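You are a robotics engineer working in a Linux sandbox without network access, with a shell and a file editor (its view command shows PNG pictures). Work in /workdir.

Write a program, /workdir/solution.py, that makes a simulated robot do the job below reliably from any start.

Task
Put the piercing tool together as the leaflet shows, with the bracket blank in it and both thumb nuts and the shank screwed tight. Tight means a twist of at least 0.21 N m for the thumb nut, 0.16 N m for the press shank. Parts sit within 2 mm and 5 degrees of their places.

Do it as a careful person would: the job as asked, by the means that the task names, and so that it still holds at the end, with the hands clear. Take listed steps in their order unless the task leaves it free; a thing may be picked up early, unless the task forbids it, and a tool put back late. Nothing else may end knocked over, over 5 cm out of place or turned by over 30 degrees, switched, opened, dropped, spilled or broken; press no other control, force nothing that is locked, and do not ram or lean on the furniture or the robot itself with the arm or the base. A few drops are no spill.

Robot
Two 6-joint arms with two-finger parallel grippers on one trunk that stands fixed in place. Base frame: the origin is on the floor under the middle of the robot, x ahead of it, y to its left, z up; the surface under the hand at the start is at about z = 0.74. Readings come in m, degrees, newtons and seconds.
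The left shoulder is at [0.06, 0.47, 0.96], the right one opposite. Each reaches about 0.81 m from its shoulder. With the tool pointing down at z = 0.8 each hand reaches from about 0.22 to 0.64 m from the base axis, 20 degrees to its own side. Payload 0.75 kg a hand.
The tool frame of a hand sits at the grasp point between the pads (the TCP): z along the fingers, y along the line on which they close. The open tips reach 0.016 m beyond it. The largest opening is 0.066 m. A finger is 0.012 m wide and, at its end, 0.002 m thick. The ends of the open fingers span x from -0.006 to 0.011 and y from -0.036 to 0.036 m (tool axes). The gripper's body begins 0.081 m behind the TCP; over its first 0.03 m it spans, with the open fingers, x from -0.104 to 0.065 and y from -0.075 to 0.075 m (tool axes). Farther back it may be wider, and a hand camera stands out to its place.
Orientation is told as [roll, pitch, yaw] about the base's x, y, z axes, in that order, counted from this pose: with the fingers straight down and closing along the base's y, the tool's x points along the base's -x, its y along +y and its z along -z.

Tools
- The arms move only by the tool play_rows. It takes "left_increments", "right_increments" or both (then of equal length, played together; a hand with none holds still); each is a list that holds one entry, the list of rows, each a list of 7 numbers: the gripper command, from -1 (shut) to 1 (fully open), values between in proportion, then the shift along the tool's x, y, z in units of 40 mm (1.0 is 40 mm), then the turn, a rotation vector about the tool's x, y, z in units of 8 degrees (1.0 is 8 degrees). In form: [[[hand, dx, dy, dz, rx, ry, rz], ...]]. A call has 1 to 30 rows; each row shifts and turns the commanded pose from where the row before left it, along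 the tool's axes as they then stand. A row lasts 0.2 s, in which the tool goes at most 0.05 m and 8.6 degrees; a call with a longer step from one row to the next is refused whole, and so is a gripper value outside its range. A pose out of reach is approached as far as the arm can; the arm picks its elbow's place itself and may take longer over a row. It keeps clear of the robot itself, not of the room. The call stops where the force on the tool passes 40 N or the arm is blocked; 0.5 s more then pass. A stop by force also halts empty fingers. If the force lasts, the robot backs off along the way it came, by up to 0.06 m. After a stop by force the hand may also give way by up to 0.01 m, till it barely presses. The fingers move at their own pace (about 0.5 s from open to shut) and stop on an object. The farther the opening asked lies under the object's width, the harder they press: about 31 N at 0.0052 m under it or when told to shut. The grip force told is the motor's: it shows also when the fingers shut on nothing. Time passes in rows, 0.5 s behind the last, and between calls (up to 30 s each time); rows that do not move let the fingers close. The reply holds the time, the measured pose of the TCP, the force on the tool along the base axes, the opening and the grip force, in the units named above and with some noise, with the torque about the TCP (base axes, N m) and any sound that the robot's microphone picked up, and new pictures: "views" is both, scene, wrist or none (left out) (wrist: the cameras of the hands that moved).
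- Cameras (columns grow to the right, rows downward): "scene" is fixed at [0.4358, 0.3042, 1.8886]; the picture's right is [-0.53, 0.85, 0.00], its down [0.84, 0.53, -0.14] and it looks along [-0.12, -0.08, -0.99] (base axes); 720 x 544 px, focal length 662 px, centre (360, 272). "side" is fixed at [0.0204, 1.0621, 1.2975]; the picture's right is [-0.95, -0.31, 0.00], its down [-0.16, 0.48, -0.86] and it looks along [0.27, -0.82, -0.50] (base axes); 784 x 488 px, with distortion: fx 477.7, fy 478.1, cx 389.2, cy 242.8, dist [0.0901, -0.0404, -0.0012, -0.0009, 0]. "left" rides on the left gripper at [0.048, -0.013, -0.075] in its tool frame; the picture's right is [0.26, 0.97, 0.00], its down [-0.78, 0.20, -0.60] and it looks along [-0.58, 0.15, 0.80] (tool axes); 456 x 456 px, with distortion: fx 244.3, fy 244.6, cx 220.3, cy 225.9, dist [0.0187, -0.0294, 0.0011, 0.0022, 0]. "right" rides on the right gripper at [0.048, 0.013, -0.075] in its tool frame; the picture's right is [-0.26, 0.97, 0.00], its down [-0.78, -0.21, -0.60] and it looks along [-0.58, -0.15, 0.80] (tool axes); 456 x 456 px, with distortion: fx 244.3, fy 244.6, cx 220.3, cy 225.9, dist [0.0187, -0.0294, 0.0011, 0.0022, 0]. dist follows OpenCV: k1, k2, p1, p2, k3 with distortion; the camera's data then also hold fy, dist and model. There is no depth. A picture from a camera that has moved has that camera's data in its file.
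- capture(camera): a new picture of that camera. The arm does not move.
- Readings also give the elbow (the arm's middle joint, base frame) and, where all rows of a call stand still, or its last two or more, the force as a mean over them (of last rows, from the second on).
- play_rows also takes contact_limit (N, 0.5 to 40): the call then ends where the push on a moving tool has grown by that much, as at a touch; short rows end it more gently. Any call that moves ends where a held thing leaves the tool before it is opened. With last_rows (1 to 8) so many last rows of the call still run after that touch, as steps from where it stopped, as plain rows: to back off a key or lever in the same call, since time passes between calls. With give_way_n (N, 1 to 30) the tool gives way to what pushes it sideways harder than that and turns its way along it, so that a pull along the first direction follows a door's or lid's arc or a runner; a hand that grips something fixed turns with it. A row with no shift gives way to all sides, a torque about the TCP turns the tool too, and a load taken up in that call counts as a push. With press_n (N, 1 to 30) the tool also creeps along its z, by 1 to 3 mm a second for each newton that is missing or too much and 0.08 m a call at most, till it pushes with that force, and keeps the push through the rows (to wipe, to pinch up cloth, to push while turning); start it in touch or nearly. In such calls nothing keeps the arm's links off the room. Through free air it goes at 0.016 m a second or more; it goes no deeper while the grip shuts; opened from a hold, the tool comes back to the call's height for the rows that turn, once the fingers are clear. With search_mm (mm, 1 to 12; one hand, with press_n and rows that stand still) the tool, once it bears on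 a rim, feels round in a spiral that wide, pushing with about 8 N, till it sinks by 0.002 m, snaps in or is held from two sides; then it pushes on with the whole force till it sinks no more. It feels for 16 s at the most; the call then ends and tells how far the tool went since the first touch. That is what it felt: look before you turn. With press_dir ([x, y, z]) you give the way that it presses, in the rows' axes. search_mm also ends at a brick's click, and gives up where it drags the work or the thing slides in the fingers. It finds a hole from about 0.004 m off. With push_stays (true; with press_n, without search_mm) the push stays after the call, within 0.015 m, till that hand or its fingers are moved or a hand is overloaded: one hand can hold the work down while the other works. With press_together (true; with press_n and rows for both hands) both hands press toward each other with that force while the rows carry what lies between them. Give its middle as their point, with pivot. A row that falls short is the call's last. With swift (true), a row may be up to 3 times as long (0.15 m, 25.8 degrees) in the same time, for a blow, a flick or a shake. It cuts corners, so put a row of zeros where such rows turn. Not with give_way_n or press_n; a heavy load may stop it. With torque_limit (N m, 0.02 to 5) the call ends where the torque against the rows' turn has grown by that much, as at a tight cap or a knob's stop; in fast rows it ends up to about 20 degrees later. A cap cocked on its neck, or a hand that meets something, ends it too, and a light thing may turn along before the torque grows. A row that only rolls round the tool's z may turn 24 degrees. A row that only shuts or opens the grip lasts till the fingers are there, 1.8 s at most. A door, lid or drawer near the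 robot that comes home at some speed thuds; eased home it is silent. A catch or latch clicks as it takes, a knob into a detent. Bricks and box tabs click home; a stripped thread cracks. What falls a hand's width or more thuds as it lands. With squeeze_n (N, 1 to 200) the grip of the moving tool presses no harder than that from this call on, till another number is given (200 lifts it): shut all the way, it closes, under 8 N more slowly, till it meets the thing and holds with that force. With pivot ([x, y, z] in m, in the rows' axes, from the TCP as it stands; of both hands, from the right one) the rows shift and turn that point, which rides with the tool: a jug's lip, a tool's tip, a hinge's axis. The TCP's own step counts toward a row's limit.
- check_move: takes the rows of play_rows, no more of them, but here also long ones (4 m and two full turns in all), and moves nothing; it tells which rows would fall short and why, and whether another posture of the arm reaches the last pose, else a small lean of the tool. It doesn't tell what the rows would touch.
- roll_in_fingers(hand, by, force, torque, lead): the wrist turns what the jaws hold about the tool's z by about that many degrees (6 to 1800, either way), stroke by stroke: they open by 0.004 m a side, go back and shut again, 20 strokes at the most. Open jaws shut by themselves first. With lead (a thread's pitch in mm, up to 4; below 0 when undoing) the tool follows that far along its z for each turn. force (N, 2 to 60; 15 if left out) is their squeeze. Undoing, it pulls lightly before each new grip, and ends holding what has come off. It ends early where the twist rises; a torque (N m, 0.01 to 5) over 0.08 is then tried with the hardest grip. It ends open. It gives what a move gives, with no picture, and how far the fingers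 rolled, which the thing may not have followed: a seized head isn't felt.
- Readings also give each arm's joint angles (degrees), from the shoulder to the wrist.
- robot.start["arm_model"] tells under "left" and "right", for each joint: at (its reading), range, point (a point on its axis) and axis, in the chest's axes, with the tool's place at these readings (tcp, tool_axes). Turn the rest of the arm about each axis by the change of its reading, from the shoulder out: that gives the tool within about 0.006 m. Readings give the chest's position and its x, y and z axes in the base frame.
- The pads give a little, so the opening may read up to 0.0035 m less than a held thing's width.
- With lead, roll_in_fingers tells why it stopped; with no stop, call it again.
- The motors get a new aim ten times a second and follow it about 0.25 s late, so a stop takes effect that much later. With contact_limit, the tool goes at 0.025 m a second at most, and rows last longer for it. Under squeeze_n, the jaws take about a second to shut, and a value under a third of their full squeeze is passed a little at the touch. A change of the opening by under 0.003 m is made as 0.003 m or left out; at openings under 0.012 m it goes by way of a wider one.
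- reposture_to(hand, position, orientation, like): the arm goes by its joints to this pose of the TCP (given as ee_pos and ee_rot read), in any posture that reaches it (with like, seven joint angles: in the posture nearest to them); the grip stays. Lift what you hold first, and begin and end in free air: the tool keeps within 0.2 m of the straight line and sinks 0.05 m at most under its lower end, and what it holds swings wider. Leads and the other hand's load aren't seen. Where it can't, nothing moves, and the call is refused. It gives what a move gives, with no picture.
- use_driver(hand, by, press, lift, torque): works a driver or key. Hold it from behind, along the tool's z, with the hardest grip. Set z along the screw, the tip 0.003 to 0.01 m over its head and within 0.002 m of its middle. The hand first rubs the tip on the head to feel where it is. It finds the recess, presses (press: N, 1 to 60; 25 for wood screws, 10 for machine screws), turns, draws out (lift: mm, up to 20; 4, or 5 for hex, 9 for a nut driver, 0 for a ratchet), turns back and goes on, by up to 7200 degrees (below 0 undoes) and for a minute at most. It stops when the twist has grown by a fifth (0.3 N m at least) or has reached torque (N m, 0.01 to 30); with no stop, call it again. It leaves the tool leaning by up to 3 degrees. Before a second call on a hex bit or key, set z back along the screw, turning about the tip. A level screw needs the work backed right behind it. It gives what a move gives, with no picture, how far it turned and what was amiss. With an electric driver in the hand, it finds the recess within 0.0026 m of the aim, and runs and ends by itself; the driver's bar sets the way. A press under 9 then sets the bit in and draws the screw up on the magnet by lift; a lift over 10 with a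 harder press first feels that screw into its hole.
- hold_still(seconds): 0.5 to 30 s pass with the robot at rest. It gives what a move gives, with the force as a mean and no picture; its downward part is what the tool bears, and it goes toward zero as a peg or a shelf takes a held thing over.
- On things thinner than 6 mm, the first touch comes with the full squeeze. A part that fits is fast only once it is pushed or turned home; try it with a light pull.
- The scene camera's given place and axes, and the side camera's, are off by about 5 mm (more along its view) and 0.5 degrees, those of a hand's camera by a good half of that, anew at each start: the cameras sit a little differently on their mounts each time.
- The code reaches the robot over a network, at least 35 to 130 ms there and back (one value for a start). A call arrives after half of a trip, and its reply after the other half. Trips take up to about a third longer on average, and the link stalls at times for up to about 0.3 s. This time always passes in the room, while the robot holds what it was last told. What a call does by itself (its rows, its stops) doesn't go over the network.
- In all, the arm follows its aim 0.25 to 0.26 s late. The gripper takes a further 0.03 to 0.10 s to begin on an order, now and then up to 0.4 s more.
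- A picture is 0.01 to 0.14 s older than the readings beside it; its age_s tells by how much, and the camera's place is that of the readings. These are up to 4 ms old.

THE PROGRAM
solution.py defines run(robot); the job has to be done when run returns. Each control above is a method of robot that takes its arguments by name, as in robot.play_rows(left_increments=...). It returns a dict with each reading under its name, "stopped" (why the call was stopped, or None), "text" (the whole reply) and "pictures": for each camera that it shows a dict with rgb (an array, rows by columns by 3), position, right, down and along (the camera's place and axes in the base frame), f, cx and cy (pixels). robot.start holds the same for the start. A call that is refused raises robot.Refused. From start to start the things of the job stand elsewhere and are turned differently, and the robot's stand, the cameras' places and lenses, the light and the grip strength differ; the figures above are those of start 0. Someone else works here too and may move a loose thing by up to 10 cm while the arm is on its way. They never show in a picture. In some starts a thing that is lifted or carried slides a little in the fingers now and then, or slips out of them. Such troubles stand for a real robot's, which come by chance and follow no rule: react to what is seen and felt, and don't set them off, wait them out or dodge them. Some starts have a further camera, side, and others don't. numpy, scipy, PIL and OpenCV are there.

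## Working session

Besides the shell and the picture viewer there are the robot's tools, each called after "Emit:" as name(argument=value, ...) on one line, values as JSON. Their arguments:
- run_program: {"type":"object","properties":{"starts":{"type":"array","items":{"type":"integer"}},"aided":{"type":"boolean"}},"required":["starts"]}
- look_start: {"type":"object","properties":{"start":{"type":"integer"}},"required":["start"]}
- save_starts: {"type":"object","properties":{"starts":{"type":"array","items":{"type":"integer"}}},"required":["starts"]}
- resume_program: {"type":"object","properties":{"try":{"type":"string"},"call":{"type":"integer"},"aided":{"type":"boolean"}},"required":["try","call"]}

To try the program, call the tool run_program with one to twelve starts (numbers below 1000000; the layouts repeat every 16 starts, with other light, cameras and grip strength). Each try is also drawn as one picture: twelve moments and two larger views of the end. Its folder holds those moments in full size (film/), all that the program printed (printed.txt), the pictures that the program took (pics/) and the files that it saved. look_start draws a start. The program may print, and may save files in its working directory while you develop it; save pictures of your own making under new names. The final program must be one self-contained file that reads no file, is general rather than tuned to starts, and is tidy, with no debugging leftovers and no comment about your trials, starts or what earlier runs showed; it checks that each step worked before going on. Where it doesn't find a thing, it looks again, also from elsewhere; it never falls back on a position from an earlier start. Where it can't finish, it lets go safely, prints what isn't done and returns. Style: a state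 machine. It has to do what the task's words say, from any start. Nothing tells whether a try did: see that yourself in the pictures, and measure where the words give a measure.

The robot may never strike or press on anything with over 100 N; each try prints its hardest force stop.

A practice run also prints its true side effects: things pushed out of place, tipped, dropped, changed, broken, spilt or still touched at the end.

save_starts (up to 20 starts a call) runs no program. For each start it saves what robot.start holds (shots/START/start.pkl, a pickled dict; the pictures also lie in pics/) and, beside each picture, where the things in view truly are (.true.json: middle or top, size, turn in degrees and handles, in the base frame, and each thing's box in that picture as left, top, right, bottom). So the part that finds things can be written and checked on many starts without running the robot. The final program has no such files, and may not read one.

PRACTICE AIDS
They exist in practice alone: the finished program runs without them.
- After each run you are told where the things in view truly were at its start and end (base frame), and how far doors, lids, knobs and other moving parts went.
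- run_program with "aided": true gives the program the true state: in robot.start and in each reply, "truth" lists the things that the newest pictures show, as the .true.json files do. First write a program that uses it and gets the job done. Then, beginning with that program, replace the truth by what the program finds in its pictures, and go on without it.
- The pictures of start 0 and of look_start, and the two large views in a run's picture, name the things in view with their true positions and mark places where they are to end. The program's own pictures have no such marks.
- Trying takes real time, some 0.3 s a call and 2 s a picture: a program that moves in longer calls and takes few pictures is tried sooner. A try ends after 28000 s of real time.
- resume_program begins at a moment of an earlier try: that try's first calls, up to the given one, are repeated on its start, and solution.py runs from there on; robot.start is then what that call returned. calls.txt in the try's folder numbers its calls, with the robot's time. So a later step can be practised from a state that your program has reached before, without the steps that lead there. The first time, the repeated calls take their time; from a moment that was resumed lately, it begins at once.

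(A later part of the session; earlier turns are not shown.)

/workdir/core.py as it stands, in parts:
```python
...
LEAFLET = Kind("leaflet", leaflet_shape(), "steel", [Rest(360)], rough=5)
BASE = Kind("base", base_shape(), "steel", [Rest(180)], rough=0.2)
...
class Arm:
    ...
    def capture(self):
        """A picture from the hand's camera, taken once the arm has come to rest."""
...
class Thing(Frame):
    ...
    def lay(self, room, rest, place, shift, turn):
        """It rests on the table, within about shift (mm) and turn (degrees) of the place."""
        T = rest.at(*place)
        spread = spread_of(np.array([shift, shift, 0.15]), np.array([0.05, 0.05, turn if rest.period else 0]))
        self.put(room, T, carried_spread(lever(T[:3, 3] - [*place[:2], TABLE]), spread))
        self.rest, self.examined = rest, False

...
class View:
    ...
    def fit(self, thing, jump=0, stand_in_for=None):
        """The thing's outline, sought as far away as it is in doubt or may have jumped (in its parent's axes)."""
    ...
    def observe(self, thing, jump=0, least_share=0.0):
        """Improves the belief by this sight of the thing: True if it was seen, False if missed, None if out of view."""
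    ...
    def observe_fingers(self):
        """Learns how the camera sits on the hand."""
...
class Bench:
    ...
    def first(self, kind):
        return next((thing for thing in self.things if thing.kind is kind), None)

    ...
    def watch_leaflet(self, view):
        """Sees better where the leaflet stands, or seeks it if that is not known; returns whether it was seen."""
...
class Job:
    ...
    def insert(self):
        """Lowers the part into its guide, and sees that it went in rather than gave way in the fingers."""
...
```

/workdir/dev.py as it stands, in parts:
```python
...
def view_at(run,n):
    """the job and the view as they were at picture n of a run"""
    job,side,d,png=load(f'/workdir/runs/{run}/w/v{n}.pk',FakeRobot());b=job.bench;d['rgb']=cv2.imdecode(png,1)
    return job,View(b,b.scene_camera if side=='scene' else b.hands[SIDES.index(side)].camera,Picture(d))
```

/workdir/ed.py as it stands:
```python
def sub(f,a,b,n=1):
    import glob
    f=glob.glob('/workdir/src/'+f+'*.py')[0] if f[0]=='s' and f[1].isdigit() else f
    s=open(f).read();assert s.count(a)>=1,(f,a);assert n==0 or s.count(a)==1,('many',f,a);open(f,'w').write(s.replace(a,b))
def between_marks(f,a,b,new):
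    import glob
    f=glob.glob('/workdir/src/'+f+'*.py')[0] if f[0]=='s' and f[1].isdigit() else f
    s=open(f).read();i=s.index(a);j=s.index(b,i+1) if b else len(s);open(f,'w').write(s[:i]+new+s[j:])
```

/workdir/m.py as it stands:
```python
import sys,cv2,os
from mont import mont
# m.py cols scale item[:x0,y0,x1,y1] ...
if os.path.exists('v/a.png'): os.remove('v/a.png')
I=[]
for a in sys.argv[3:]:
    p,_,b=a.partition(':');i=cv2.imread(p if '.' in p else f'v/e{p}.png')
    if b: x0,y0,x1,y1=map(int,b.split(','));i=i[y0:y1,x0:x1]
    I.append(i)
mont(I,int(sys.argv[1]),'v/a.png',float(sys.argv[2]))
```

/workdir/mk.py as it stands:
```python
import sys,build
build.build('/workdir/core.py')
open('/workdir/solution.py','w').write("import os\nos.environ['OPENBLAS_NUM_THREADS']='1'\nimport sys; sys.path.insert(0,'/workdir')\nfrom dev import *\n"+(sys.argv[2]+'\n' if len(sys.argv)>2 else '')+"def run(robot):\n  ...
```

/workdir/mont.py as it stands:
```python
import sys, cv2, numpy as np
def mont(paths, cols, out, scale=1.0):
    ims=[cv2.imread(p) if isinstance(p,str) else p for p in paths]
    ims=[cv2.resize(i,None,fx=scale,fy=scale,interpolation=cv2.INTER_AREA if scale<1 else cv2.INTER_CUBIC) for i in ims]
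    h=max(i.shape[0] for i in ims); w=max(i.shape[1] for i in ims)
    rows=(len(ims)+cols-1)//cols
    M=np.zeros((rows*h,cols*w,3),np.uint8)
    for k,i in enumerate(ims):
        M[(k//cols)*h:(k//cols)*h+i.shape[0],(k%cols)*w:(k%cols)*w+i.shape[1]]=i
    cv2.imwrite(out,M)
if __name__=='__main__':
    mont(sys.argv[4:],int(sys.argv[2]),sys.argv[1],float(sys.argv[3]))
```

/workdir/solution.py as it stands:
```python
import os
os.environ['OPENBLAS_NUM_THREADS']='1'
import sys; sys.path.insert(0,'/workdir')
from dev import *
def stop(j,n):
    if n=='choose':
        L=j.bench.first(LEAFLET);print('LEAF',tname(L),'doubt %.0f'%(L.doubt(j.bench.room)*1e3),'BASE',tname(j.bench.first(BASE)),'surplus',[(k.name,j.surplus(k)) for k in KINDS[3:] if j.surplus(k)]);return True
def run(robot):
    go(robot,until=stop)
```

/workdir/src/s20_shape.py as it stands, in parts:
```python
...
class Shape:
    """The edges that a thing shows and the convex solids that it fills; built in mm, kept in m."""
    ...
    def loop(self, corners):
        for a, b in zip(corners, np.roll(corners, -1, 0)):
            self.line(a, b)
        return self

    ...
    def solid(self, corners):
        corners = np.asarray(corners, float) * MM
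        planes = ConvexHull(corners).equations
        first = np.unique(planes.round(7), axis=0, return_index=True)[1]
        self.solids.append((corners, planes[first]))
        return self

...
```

Emit:
run_program(starts=[170,58,172,160,178,141,44,28])

```text
start 170: the program ran to its end; ended at 146 s after 43 calls; force stops 0; side effects: none; picture: runs/075_start170/film.png
truly, at the start (base frame, m): die plate middle [0.222, 0.321, 0.759], turned -104.0 degrees; bracket blank middle [0.459, 0.438, 0.75], turned -172.0 degrees; punch plate middle [0.389, 0.271, 0.745], turned -174.0 degrees; top plate middle [0.552, -0.322, 0.753], turned -104.0 degrees; die bush middle [0.418, 0.33, 0.747], turned -6.0 degrees; brass spacer middle [0.224, 0.052, 0.75], turned -176.0 degrees; die spring middle [0.315, 0.532, 0.759], turned -137.0 degrees; piercing punch middle [0.452, -0.183, 0.745], turned 62.0 degrees; die bush middle [0.27, 0.189, 0.747], turned 131.0 degrees; brass spacer middle [0.225, 0.551, 0.75], turned 146.0 degrees; die spring middle [0.291, 0.336, 0.759], turned -67.0 degrees; piercing punch middle [0.294, -0.163, 0.745], turned -13.0 degrees; thumb nut middle [0.263, -0.317, 0.747], turned 144.0 degrees; thumb nut middle [0.23, -0.087, 0.747], turned -137.0 degrees; press shank middle [0.442, -0.35, 0.753], turned 133.0 degrees; leaflet middle [0.586, 0.047, 0.883], turned -89.0 degrees
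truly, at the end (base frame, m): die plate middle [0.222, 0.321, 0.759], turned -104.0 degrees; bracket blank middle [0.459, 0.438, 0.75], turned -172.0 degrees; punch plate middle [0.389, 0.271, 0.745], turned -174.0 degrees; top plate middle [0.552, -0.322, 0.753], turned -104.0 degrees; die bush middle [0.418, 0.33, 0.747], turned -6.0 degrees; brass spacer middle [0.224, 0.052, 0.75], turned -176.0 degrees; die spring middle [0.315, 0.532, 0.759], turned -137.0 degrees; piercing punch middle [0.452, -0.183, 0.745], turned 62.0 degrees; die bush middle [0.27, 0.189, 0.747], turned 131.0 degrees; brass spacer middle [0.225, 0.551, 0.75], turned 146.0 degrees; die spring middle [0.291, 0.336, 0.759], turned -67.0 degrees; piercing punch middle [0.294, -0.163, 0.745], turned -13.0 degrees; thumb nut middle [0.263, -0.317, 0.747], turned 144.0 degrees; thumb nut middle [0.23, -0.087, 0.747], turned -137.0 degrees; press shank middle [0.442, -0.35, 0.753], turned 133.0 degrees
LEAF leaflet(589,51,-89) doubt 4 BASE base(386,54,-90) surplus [('die plate', 1), ('die bush', 2), ('piercing punch', 2), ('top plate', -1)]
end choose die plate calls 43 t 146 cpu 28

start 58: the program ran to its end; ended at 147 s after 47 calls; force stops 0; side effects: none; picture: runs/075_start58/film.png
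truly, at the start (base frame, m): die plate middle [0.222, 0.321, 0.759], turned -104.0 degrees; bracket blank middle [0.459, 0.438, 0.75], turned -172.0 degrees; punch plate middle [0.389, 0.271, 0.745], turned -174.0 degrees; top plate middle [0.552, -0.322, 0.753], turned -104.0 degrees; die bush middle [0.418, 0.33, 0.747], turned -6.0 degrees; brass spacer middle [0.224, 0.052, 0.75], turned -176.0 degrees; die spring middle [0.315, 0.532, 0.759], turned -137.0 degrees; piercing punch middle [0.452, -0.183, 0.745], turned 62.0 degrees; die bush middle [0.27, 0.189, 0.747], turned 131.0 degrees; brass spacer middle [0.225, 0.551, 0.75], turned 146.0 degrees; die spring middle [0.291, 0.336, 0.759], turned -67.0 degrees; piercing punch middle [0.294, -0.163, 0.745], turned -13.0 degrees; thumb nut middle [0.263, -0.317, 0.747], turned 144.0 degrees; thumb nut middle [0.23, -0.087, 0.747], turned -137.0 degrees; press shank middle [0.442, -0.35, 0.753], turned 133.0 degrees; leaflet middle [0.586, 0.047, 0.883], turned -89.0 degrees
truly, at the end (base frame, m): die plate middle [0.222, 0.321, 0.759], turned -104.0 degrees; bracket blank middle [0.459, 0.438, 0.75], turned -172.0 degrees; punch plate middle [0.389, 0.271, 0.745], turned -174.0 degrees; top plate middle [0.552, -0.322, 0.753], turned -104.0 degrees; die bush middle [0.418, 0.33, 0.747], turned -6.0 degrees; brass spacer middle [0.224, 0.052, 0.75], turned -176.0 degrees; die spring middle [0.315, 0.532, 0.759], turned -137.0 degrees; piercing punch middle [0.452, -0.183, 0.745], turned 62.0 degrees; die bush middle [0.27, 0.189, 0.747], turned 131.0 degrees; brass spacer middle [0.225, 0.551, 0.75], turned 146.0 degrees; die spring middle [0.291, 0.336, 0.759], turned -67.0 degrees; piercing punch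 middle [0.294, -0.163, 0.745], turned -13.0 degrees; thumb nut middle [0.263, -0.317, 0.747], turned 144.0 degrees; thumb nut middle [0.23, -0.087, 0.747], turned -137.0 degrees; press shank middle [0.442, -0.35, 0.753], turned 133.0 degrees
LEAF leaflet(590,50,-89) doubt 4 BASE base(385,54,-91) surplus [('die plate', 1), ('die bush', 1), ('punch plate', -1), ('piercing punch', 1), ('press shank', 1)]
end choose die plate calls 47 t 146 cpu 27

start 172: the program ran to its end; ended at 146 s after 46 calls; force stops 0; side effects: none; picture: runs/075_start172/film.png
truly, at the start (base frame, m): die plate middle [0.249, 0.217, 0.759], turned -47.0 degrees; bracket blank middle [0.247, 0.405, 0.75], turned 86.0 degrees; punch plate middle [0.546, 0.506, 0.745], turned 91.0 degrees; top plate middle [0.566, -0.219, 0.753], turned 40.0 degrees; die bush middle [0.311, 0.389, 0.747], turned -44.0 degrees; brass spacer middle [0.444, 0.56, 0.75], turned 101.0 degrees; die spring middle [0.459, 0.427, 0.759], turned 16.0 degrees; piercing punch middle [0.276, -0.125, 0.745], turned -115.0 degrees; die bush middle [0.214, 0.601, 0.747], turned 149.0 degrees; brass spacer middle [0.394, 0.406, 0.75], turned -11.0 degrees; die spring middle [0.362, 0.333, 0.759], turned 165.0 degrees; piercing punch middle [0.416, -0.055, 0.745], turned 159.0 degrees; thumb nut middle [0.425, -0.237, 0.747], turned 107.0 degrees; thumb nut middle [0.317, -0.052, 0.747], turned 27.0 degrees; press shank middle [0.306, -0.183, 0.753], turned 77.0 degrees; leaflet middle [0.586, 0.119, 0.883], turned -80.0 degrees
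truly, at the end (base frame, m): die plate middle [0.249, 0.217, 0.759], turned -47.0 degrees; punch plate middle [0.546, 0.506, 0.745], turned 91.0 degrees; top plate middle [0.566, -0.219, 0.753], turned 40.0 degrees; die bush middle [0.311, 0.389, 0.747], turned -44.0 degrees; brass spacer middle [0.444, 0.56, 0.75], turned 101.0 degrees; die spring middle [0.459, 0.427, 0.759], turned 16.0 degrees; piercing punch middle [0.276, -0.125, 0.745], turned -115.0 degrees; die bush middle [0.214, 0.601, 0.747], turned 149.0 degrees; brass spacer middle [0.394, 0.406, 0.75], turned -11.0 degrees; die spring middle [0.362, 0.333, 0.759], turned 165.0 degrees; thumb nut middle [0.425, -0.237, 0.747], turned 107.0 degrees; thumb nut middle [0.317, -0.052, 0.747], turned 27.0 degrees; press shank middle [0.306, -0.183, 0.753], turned 77.0 degrees
LEAF leaflet(587,120,-80) doubt 4 BASE base(386,154,-90) surplus [('die bush', 1), ('punch plate', 1), ('piercing punch', -1), ('top plate', -1)]
end choose die plate calls 46 t 146 cpu 21

start 160: the program ran to its end; ended at 138 s after 44 calls; force stops 0; side effects: none; picture: runs/075_start160/film.png
truly, at the start (base frame, m): die plate middle [0.279, 0.358, 0.759], turned -97.0 degrees; bracket blank middle [0.284, 0.63, 0.75], turned 57.0 degrees; punch plate middle [0.507, 0.517, 0.745], turned 135.0 degrees; top plate middle [0.487, -0.025, 0.753], turned 98.0 degrees; die bush middle [0.469, 0.119, 0.747], turned 13.0 degrees; brass spacer middle [0.205, 0.263, 0.75], turned -64.0 degrees; die spring middle [0.226, 0.194, 0.759], turned -12.0 degrees; piercing punch middle [0.392, -0.214, 0.745], turned -134.0 degrees; die bush middle [0.378, 0.321, 0.747], turned 148.0 degrees; brass spacer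 middle [0.458, 0.28, 0.75], turned 44.0 degrees; die spring middle [0.215, 0.401, 0.759], turned -71.0 degrees; piercing punch middle [0.327, -0.165, 0.745], turned 175.0 degrees; thumb nut middle [0.301, -0.044, 0.747], turned 138.0 degrees; thumb nut middle [0.294, -0.249, 0.747], turned -115.0 degrees; press shank middle [0.284, 0.074, 0.753], turned 13.0 degrees; leaflet middle [0.613, 0.202, 0.883], turned -89.0 degrees
truly, at the end (base frame, m): die plate middle [0.279, 0.358, 0.759], turned -97.0 degrees; bracket blank middle [0.284, 0.63, 0.75], turned 57.0 degrees; punch plate middle [0.507, 0.517, 0.745], turned 135.0 degrees; top plate middle [0.487, -0.025, 0.753], turned 98.0 degrees; die bush middle [0.469, 0.119, 0.747], turned 13.0 degrees; brass spacer middle [0.205, 0.263, 0.75], turned -64.0 degrees; die spring middle [0.226, 0.194, 0.759], turned -12.0 degrees; piercing punch middle [0.392, -0.214, 0.745], turned -134.0 degrees; die bush middle [0.378, 0.321, 0.747], turned 148.0 degrees; brass spacer middle [0.458, 0.28, 0.75], turned 44.0 degrees; die spring middle [0.215, 0.401, 0.759], turned -71.0 degrees; piercing punch middle [0.327, -0.165, 0.745], turned 175.0 degrees; thumb nut middle [0.301, -0.044, 0.747], turned 138.0 degrees; thumb nut middle [0.294, -0.249, 0.747], turned -115.0 degrees; press shank middle [0.284, 0.074, 0.753], turned 13.0 degrees; leaflet middle [0.613, 0.202, 0.883], turned -89.0 degrees
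LEAF leaflet(619,219,-88) doubt 5 BASE base(386,159,-89) surplus []
end choose die plate calls 44 t 138 cpu 21

start 178: the program ran to its end; ended at 107 s after 32 calls; force stops 0; side effects: none; picture: runs/075_start178/film.png
truly, at the start (base frame, m): die plate middle [0.396, 0.257, 0.759], turned -103.0 degrees; bracket blank middle [0.517, 0.356, 0.75], turned -88.0 degrees; punch plate middle [0.704, 0.329, 0.745], turned 135.0 degrees; top plate middle [0.598, -0.355, 0.753], turned -25.0 degrees; die bush middle [0.616, -0.102, 0.747], turned 147.0 degrees; brass spacer middle [0.362, 0.002, 0.75], turned 46.0 degrees; die spring middle [0.525, 0.209, 0.759], turned -124.0 degrees; piercing punch middle [0.412, 0.052, 0.745], turned 74.0 degrees; die bush middle [0.352, 0.078, 0.747], turned -61.0 degrees; brass spacer middle [0.633, 0.214, 0.75], turned 27.0 degrees; die spring middle [0.618, 0.116, 0.759], turned -122.0 degrees; piercing punch middle [0.392, -0.176, 0.745], turned 103.0 degrees; thumb nut middle [0.444, -0.29, 0.747], turned -12.0 degrees; thumb nut middle [0.45, 0.121, 0.747], turned -177.0 degrees; press shank middle [0.396, -0.093, 0.753], turned 56.0 degrees
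truly, at the end (base frame, m): die plate middle [0.396, 0.257, 0.759], turned -103.0 degrees; bracket blank middle [0.517, 0.356, 0.75], turned -88.0 degrees; punch plate middle [0.704, 0.329, 0.745], turned 135.0 degrees; top plate middle [0.598, -0.355, 0.753], turned -25.0 degrees; die bush middle [0.616, -0.102, 0.747], turned 147.0 degrees; brass spacer middle [0.362, 0.002, 0.75], turned 46.0 degrees; die spring middle [0.525, 0.209, 0.759], turned -124.0 degrees; piercing punch middle [0.412, 0.052, 0.745], turned 74.0 degrees; die bush middle [0.352, 0.078, 0.747], turned -61.0 degrees; brass spacer middle [0.633, 0.214, 0.75], turned 27.0 degrees; die spring middle [0.618, 0.116, 0.759], turned -122.0 degrees; piercing punch middle [0.392, -0.176, 0.745], turned 103.0 degrees; thumb nut middle [0.444, -0.29, 0.747], turned -12.0 degrees; thumb nut middle [0.45, 0.121, 0.747], turned -177.0 degrees; press shank middle [0.396, -0.093, 0.753], turned 56.0 degrees
LEAF leaflet(768,-16,-90) doubt 4 BASE base(531,8,-90) surplus []
end choose die plate calls 32 t 107 cpu 17

start 141: the program ran to its end; ended at 131 s after 38 calls; force stops 0; side effects: none; picture: runs/075_start141/film.png
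truly, at the start (base frame, m): die plate middle [0.262, 0.121, 0.759], turned 100.0 degrees; bracket blank middle [0.252, 0.488, 0.75], turned -98.0 degrees; punch plate middle [0.491, 0.32, 0.745], turned -89.0 degrees; top plate middle [0.496, -0.344, 0.753], turned 91.0 degrees; die bush middle [0.298, 0.322, 0.747], turned 89.0 degrees; brass spacer middle [0.394, 0.304, 0.75], turned -100.0 degrees; die spring middle [0.431, 0.243, 0.759], turned 9.0 degrees; piercing punch middle [0.479, -0.143, 0.745], turned -169.0 degrees; die bush middle [0.22, 0.252, 0.747], turned -112.0 degrees; brass spacer middle [0.468, 0.061, 0.75], turned -70.0 degrees; die spring middle [0.341, 0.215, 0.759], turned -8.0 degrees; piercing punch middle [0.326, -0.316, 0.745], turned 23.0 degrees; thumb nut middle [0.29, -0.106, 0.747], turned -50.0 degrees; thumb nut middle [0.323, -0.253, 0.747], turned -176.0 degrees; press shank middle [0.482, -0.048, 0.753], turned 124.0 degrees; leaflet middle [0.616, 0.052, 0.883], turned -89.0 degrees
truly, at the end (base frame, m): die plate middle [0.262, 0.121, 0.759], turned 100.0 degrees; bracket blank middle [0.252, 0.488, 0.75], turned -98.0 degrees; punch plate middle [0.491, 0.32, 0.745], turned -89.0 degrees; top plate middle [0.496, -0.344, 0.753], turned 91.0 degrees; die bush middle [0.298, 0.322, 0.747], turned 89.0 degrees; brass spacer middle [0.394, 0.304, 0.75], turned -100.0 degrees; die spring middle [0.431, 0.243, 0.759], turned 9.0 degrees; piercing punch middle [0.479, -0.143, 0.745], turned -169.0 degrees; die bush middle [0.22, 0.252, 0.747], turned -112.0 degrees; brass spacer middle [0.468, 0.061, 0.75], turned -70.0 degrees; die spring middle [0.341, 0.215, 0.759], turned -8.0 degrees; piercing punch middle [0.326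, -0.316, 0.745], turned 23.0 degrees; thumb nut middle [0.29, -0.106, 0.747], turned -50.0 degrees; thumb nut middle [0.323, -0.253, 0.747], turned -176.0 degrees; press shank middle [0.482, -0.048, 0.753], turned 124.0 degrees
LEAF leaflet(613,53,-89) doubt 5 BASE base(381,55,-90) surplus [('die plate', 1), ('die bush', 1), ('brass spacer', 2), ('top plate', -1), ('thumb nut', 2)]
end choose die plate calls 38 t 131 cpu 25

start 44: the program ran to its end; ended at 172 s after 54 calls; force stops 0; side effects: none; picture: runs/075_start44/film.png
truly, at the start (base frame, m): die plate middle [0.249, 0.217, 0.759], turned -47.0 degrees; bracket blank middle [0.247, 0.405, 0.75], turned 86.0 degrees; punch plate middle [0.546, 0.506, 0.745], turned 91.0 degrees; top plate middle [0.566, -0.219, 0.753], turned 40.0 degrees; die bush middle [0.311, 0.389, 0.747], turned -44.0 degrees; brass spacer middle [0.444, 0.56, 0.75], turned 101.0 degrees; die spring middle [0.459, 0.427, 0.759], turned 16.0 degrees; piercing punch middle [0.276, -0.125, 0.745], turned -115.0 degrees; die bush middle [0.214, 0.601, 0.747], turned 149.0 degrees; brass spacer middle [0.394, 0.406, 0.75], turned -11.0 degrees; die spring middle [0.362, 0.333, 0.759], turned 165.0 degrees; piercing punch middle [0.416, -0.055, 0.745], turned 159.0 degrees; thumb nut middle [0.425, -0.237, 0.747], turned 107.0 degrees; thumb nut middle [0.317, -0.052, 0.747], turned 27.0 degrees; press shank middle [0.306, -0.183, 0.753], turned 77.0 degrees; leaflet middle [0.586, 0.119, 0.883], turned -80.0 degrees
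truly, at the end (base frame, m): die plate middle [0.249, 0.217, 0.759], turned -47.0 degrees; bracket blank middle [0.247, 0.405, 0.75], turned 86.0 degrees; punch plate middle [0.546, 0.506, 0.745], turned 91.0 degrees; top plate middle [0.566, -0.219, 0.753], turned 40.0 degrees; die bush middle [0.311, 0.389, 0.747], turned -44.0 degrees; brass spacer middle [0.444, 0.56, 0.75], turned 101.0 degrees; die spring middle [0.459, 0.427, 0.759], turned 16.0 degrees; piercing punch middle [0.276, -0.125, 0.745], turned -115.0 degrees; die bush middle [0.214, 0.601, 0.747], turned 149.0 degrees; brass spacer middle [0.394, 0.406, 0.75], turned -11.0 degrees; die spring middle [0.362, 0.333, 0.759], turned 165.0 degrees; piercing punch middle [0.416, -0.055, 0.745], turned 159.0 degrees; thumb nut middle [0.425, -0.237, 0.747], turned 107.0 degrees; thumb nut middle [0.317, -0.052, 0.747], turned 27.0 degrees; press shank middle [0.306, -0.183, 0.753], turned 77.0 degrees
LEAF leaflet(590,120,-80) doubt 4 BASE base(387,155,-90) surplus [('die bush', 1), ('piercing punch', -1)]
end choose die plate calls 54 t 172 cpu 25

start 28: the program ran to its end; ended at 265 s after 75 calls; force stops 0; side effects: none; picture: runs/075_start28/film.png
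truly, at the start (base frame, m): die plate middle [0.249, 0.217, 0.759], turned -47.0 degrees; bracket blank middle [0.247, 0.405, 0.75], turned 86.0 degrees; punch plate middle [0.546, 0.506, 0.745], turned 91.0 degrees; top plate middle [0.566, -0.219, 0.753], turned 40.0 degrees; die bush middle [0.311, 0.389, 0.747], turned -44.0 degrees; brass spacer middle [0.444, 0.56, 0.75], turned 101.0 degrees; die spring middle [0.459, 0.427, 0.759], turned 16.0 degrees; piercing punch middle [0.276, -0.125, 0.745], turned -115.0 degrees; die bush middle [0.214, 0.601, 0.747], turned 149.0 degrees; brass spacer middle [0.394, 0.406, 0.75], turned -11.0 degrees; die spring middle [0.362, 0.333, 0.759], turned 165.0 degrees; piercing punch middle [0.416, -0.055, 0.745], turned 159.0 degrees; thumb nut middle [0.425, -0.237, 0.747], turned 107.0 degrees; thumb nut middle [0.317, -0.052, 0.747], turned 27.0 degrees; press shank middle [0.306, -0.183, 0.753], turned 77.0 degrees; leaflet middle [0.586, 0.119, 0.883], turned -80.0 degrees
truly, at the end (base frame, m): die plate middle [0.249, 0.217, 0.759], turned -47.0 degrees; bracket blank middle [0.247, 0.405, 0.75], turned 86.0 degrees; punch plate middle [0.546, 0.506, 0.745], turned 91.0 degrees; top plate middle [0.566, -0.219, 0.753], turned 40.0 degrees; die bush middle [0.311, 0.389, 0.747], turned -44.0 degrees; brass spacer middle [0.444, 0.56, 0.75], turned 101.0 degrees; die spring middle [0.459, 0.427, 0.759], turned 16.0 degrees; piercing punch middle [0.276, -0.125, 0.745], turned -115.0 degrees; die bush middle [0.214, 0.601, 0.747], turned 149.0 degrees; brass spacer middle [0.394, 0.406, 0.75], turned -11.0 degrees; die spring middle [0.362, 0.333, 0.759], turned 165.0 degrees; piercing punch middle [0.416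, -0.055, 0.745], turned 159.0 degrees; thumb nut middle [0.425, -0.237, 0.747], turned 107.0 degrees; thumb nut middle [0.317, -0.052, 0.747], turned 27.0 degrees; press shank middle [0.306, -0.183, 0.753], turned 77.0 degrees
LEAF leaflet(591,112,-80) doubt 4 BASE base(386,154,-90) surplus [('die bush', 3), ('punch plate', 1), ('piercing punch', 1), ('top plate', -1), ('thumb nut', 2)]
end choose die plate calls 75 t 264 cpu 64
```

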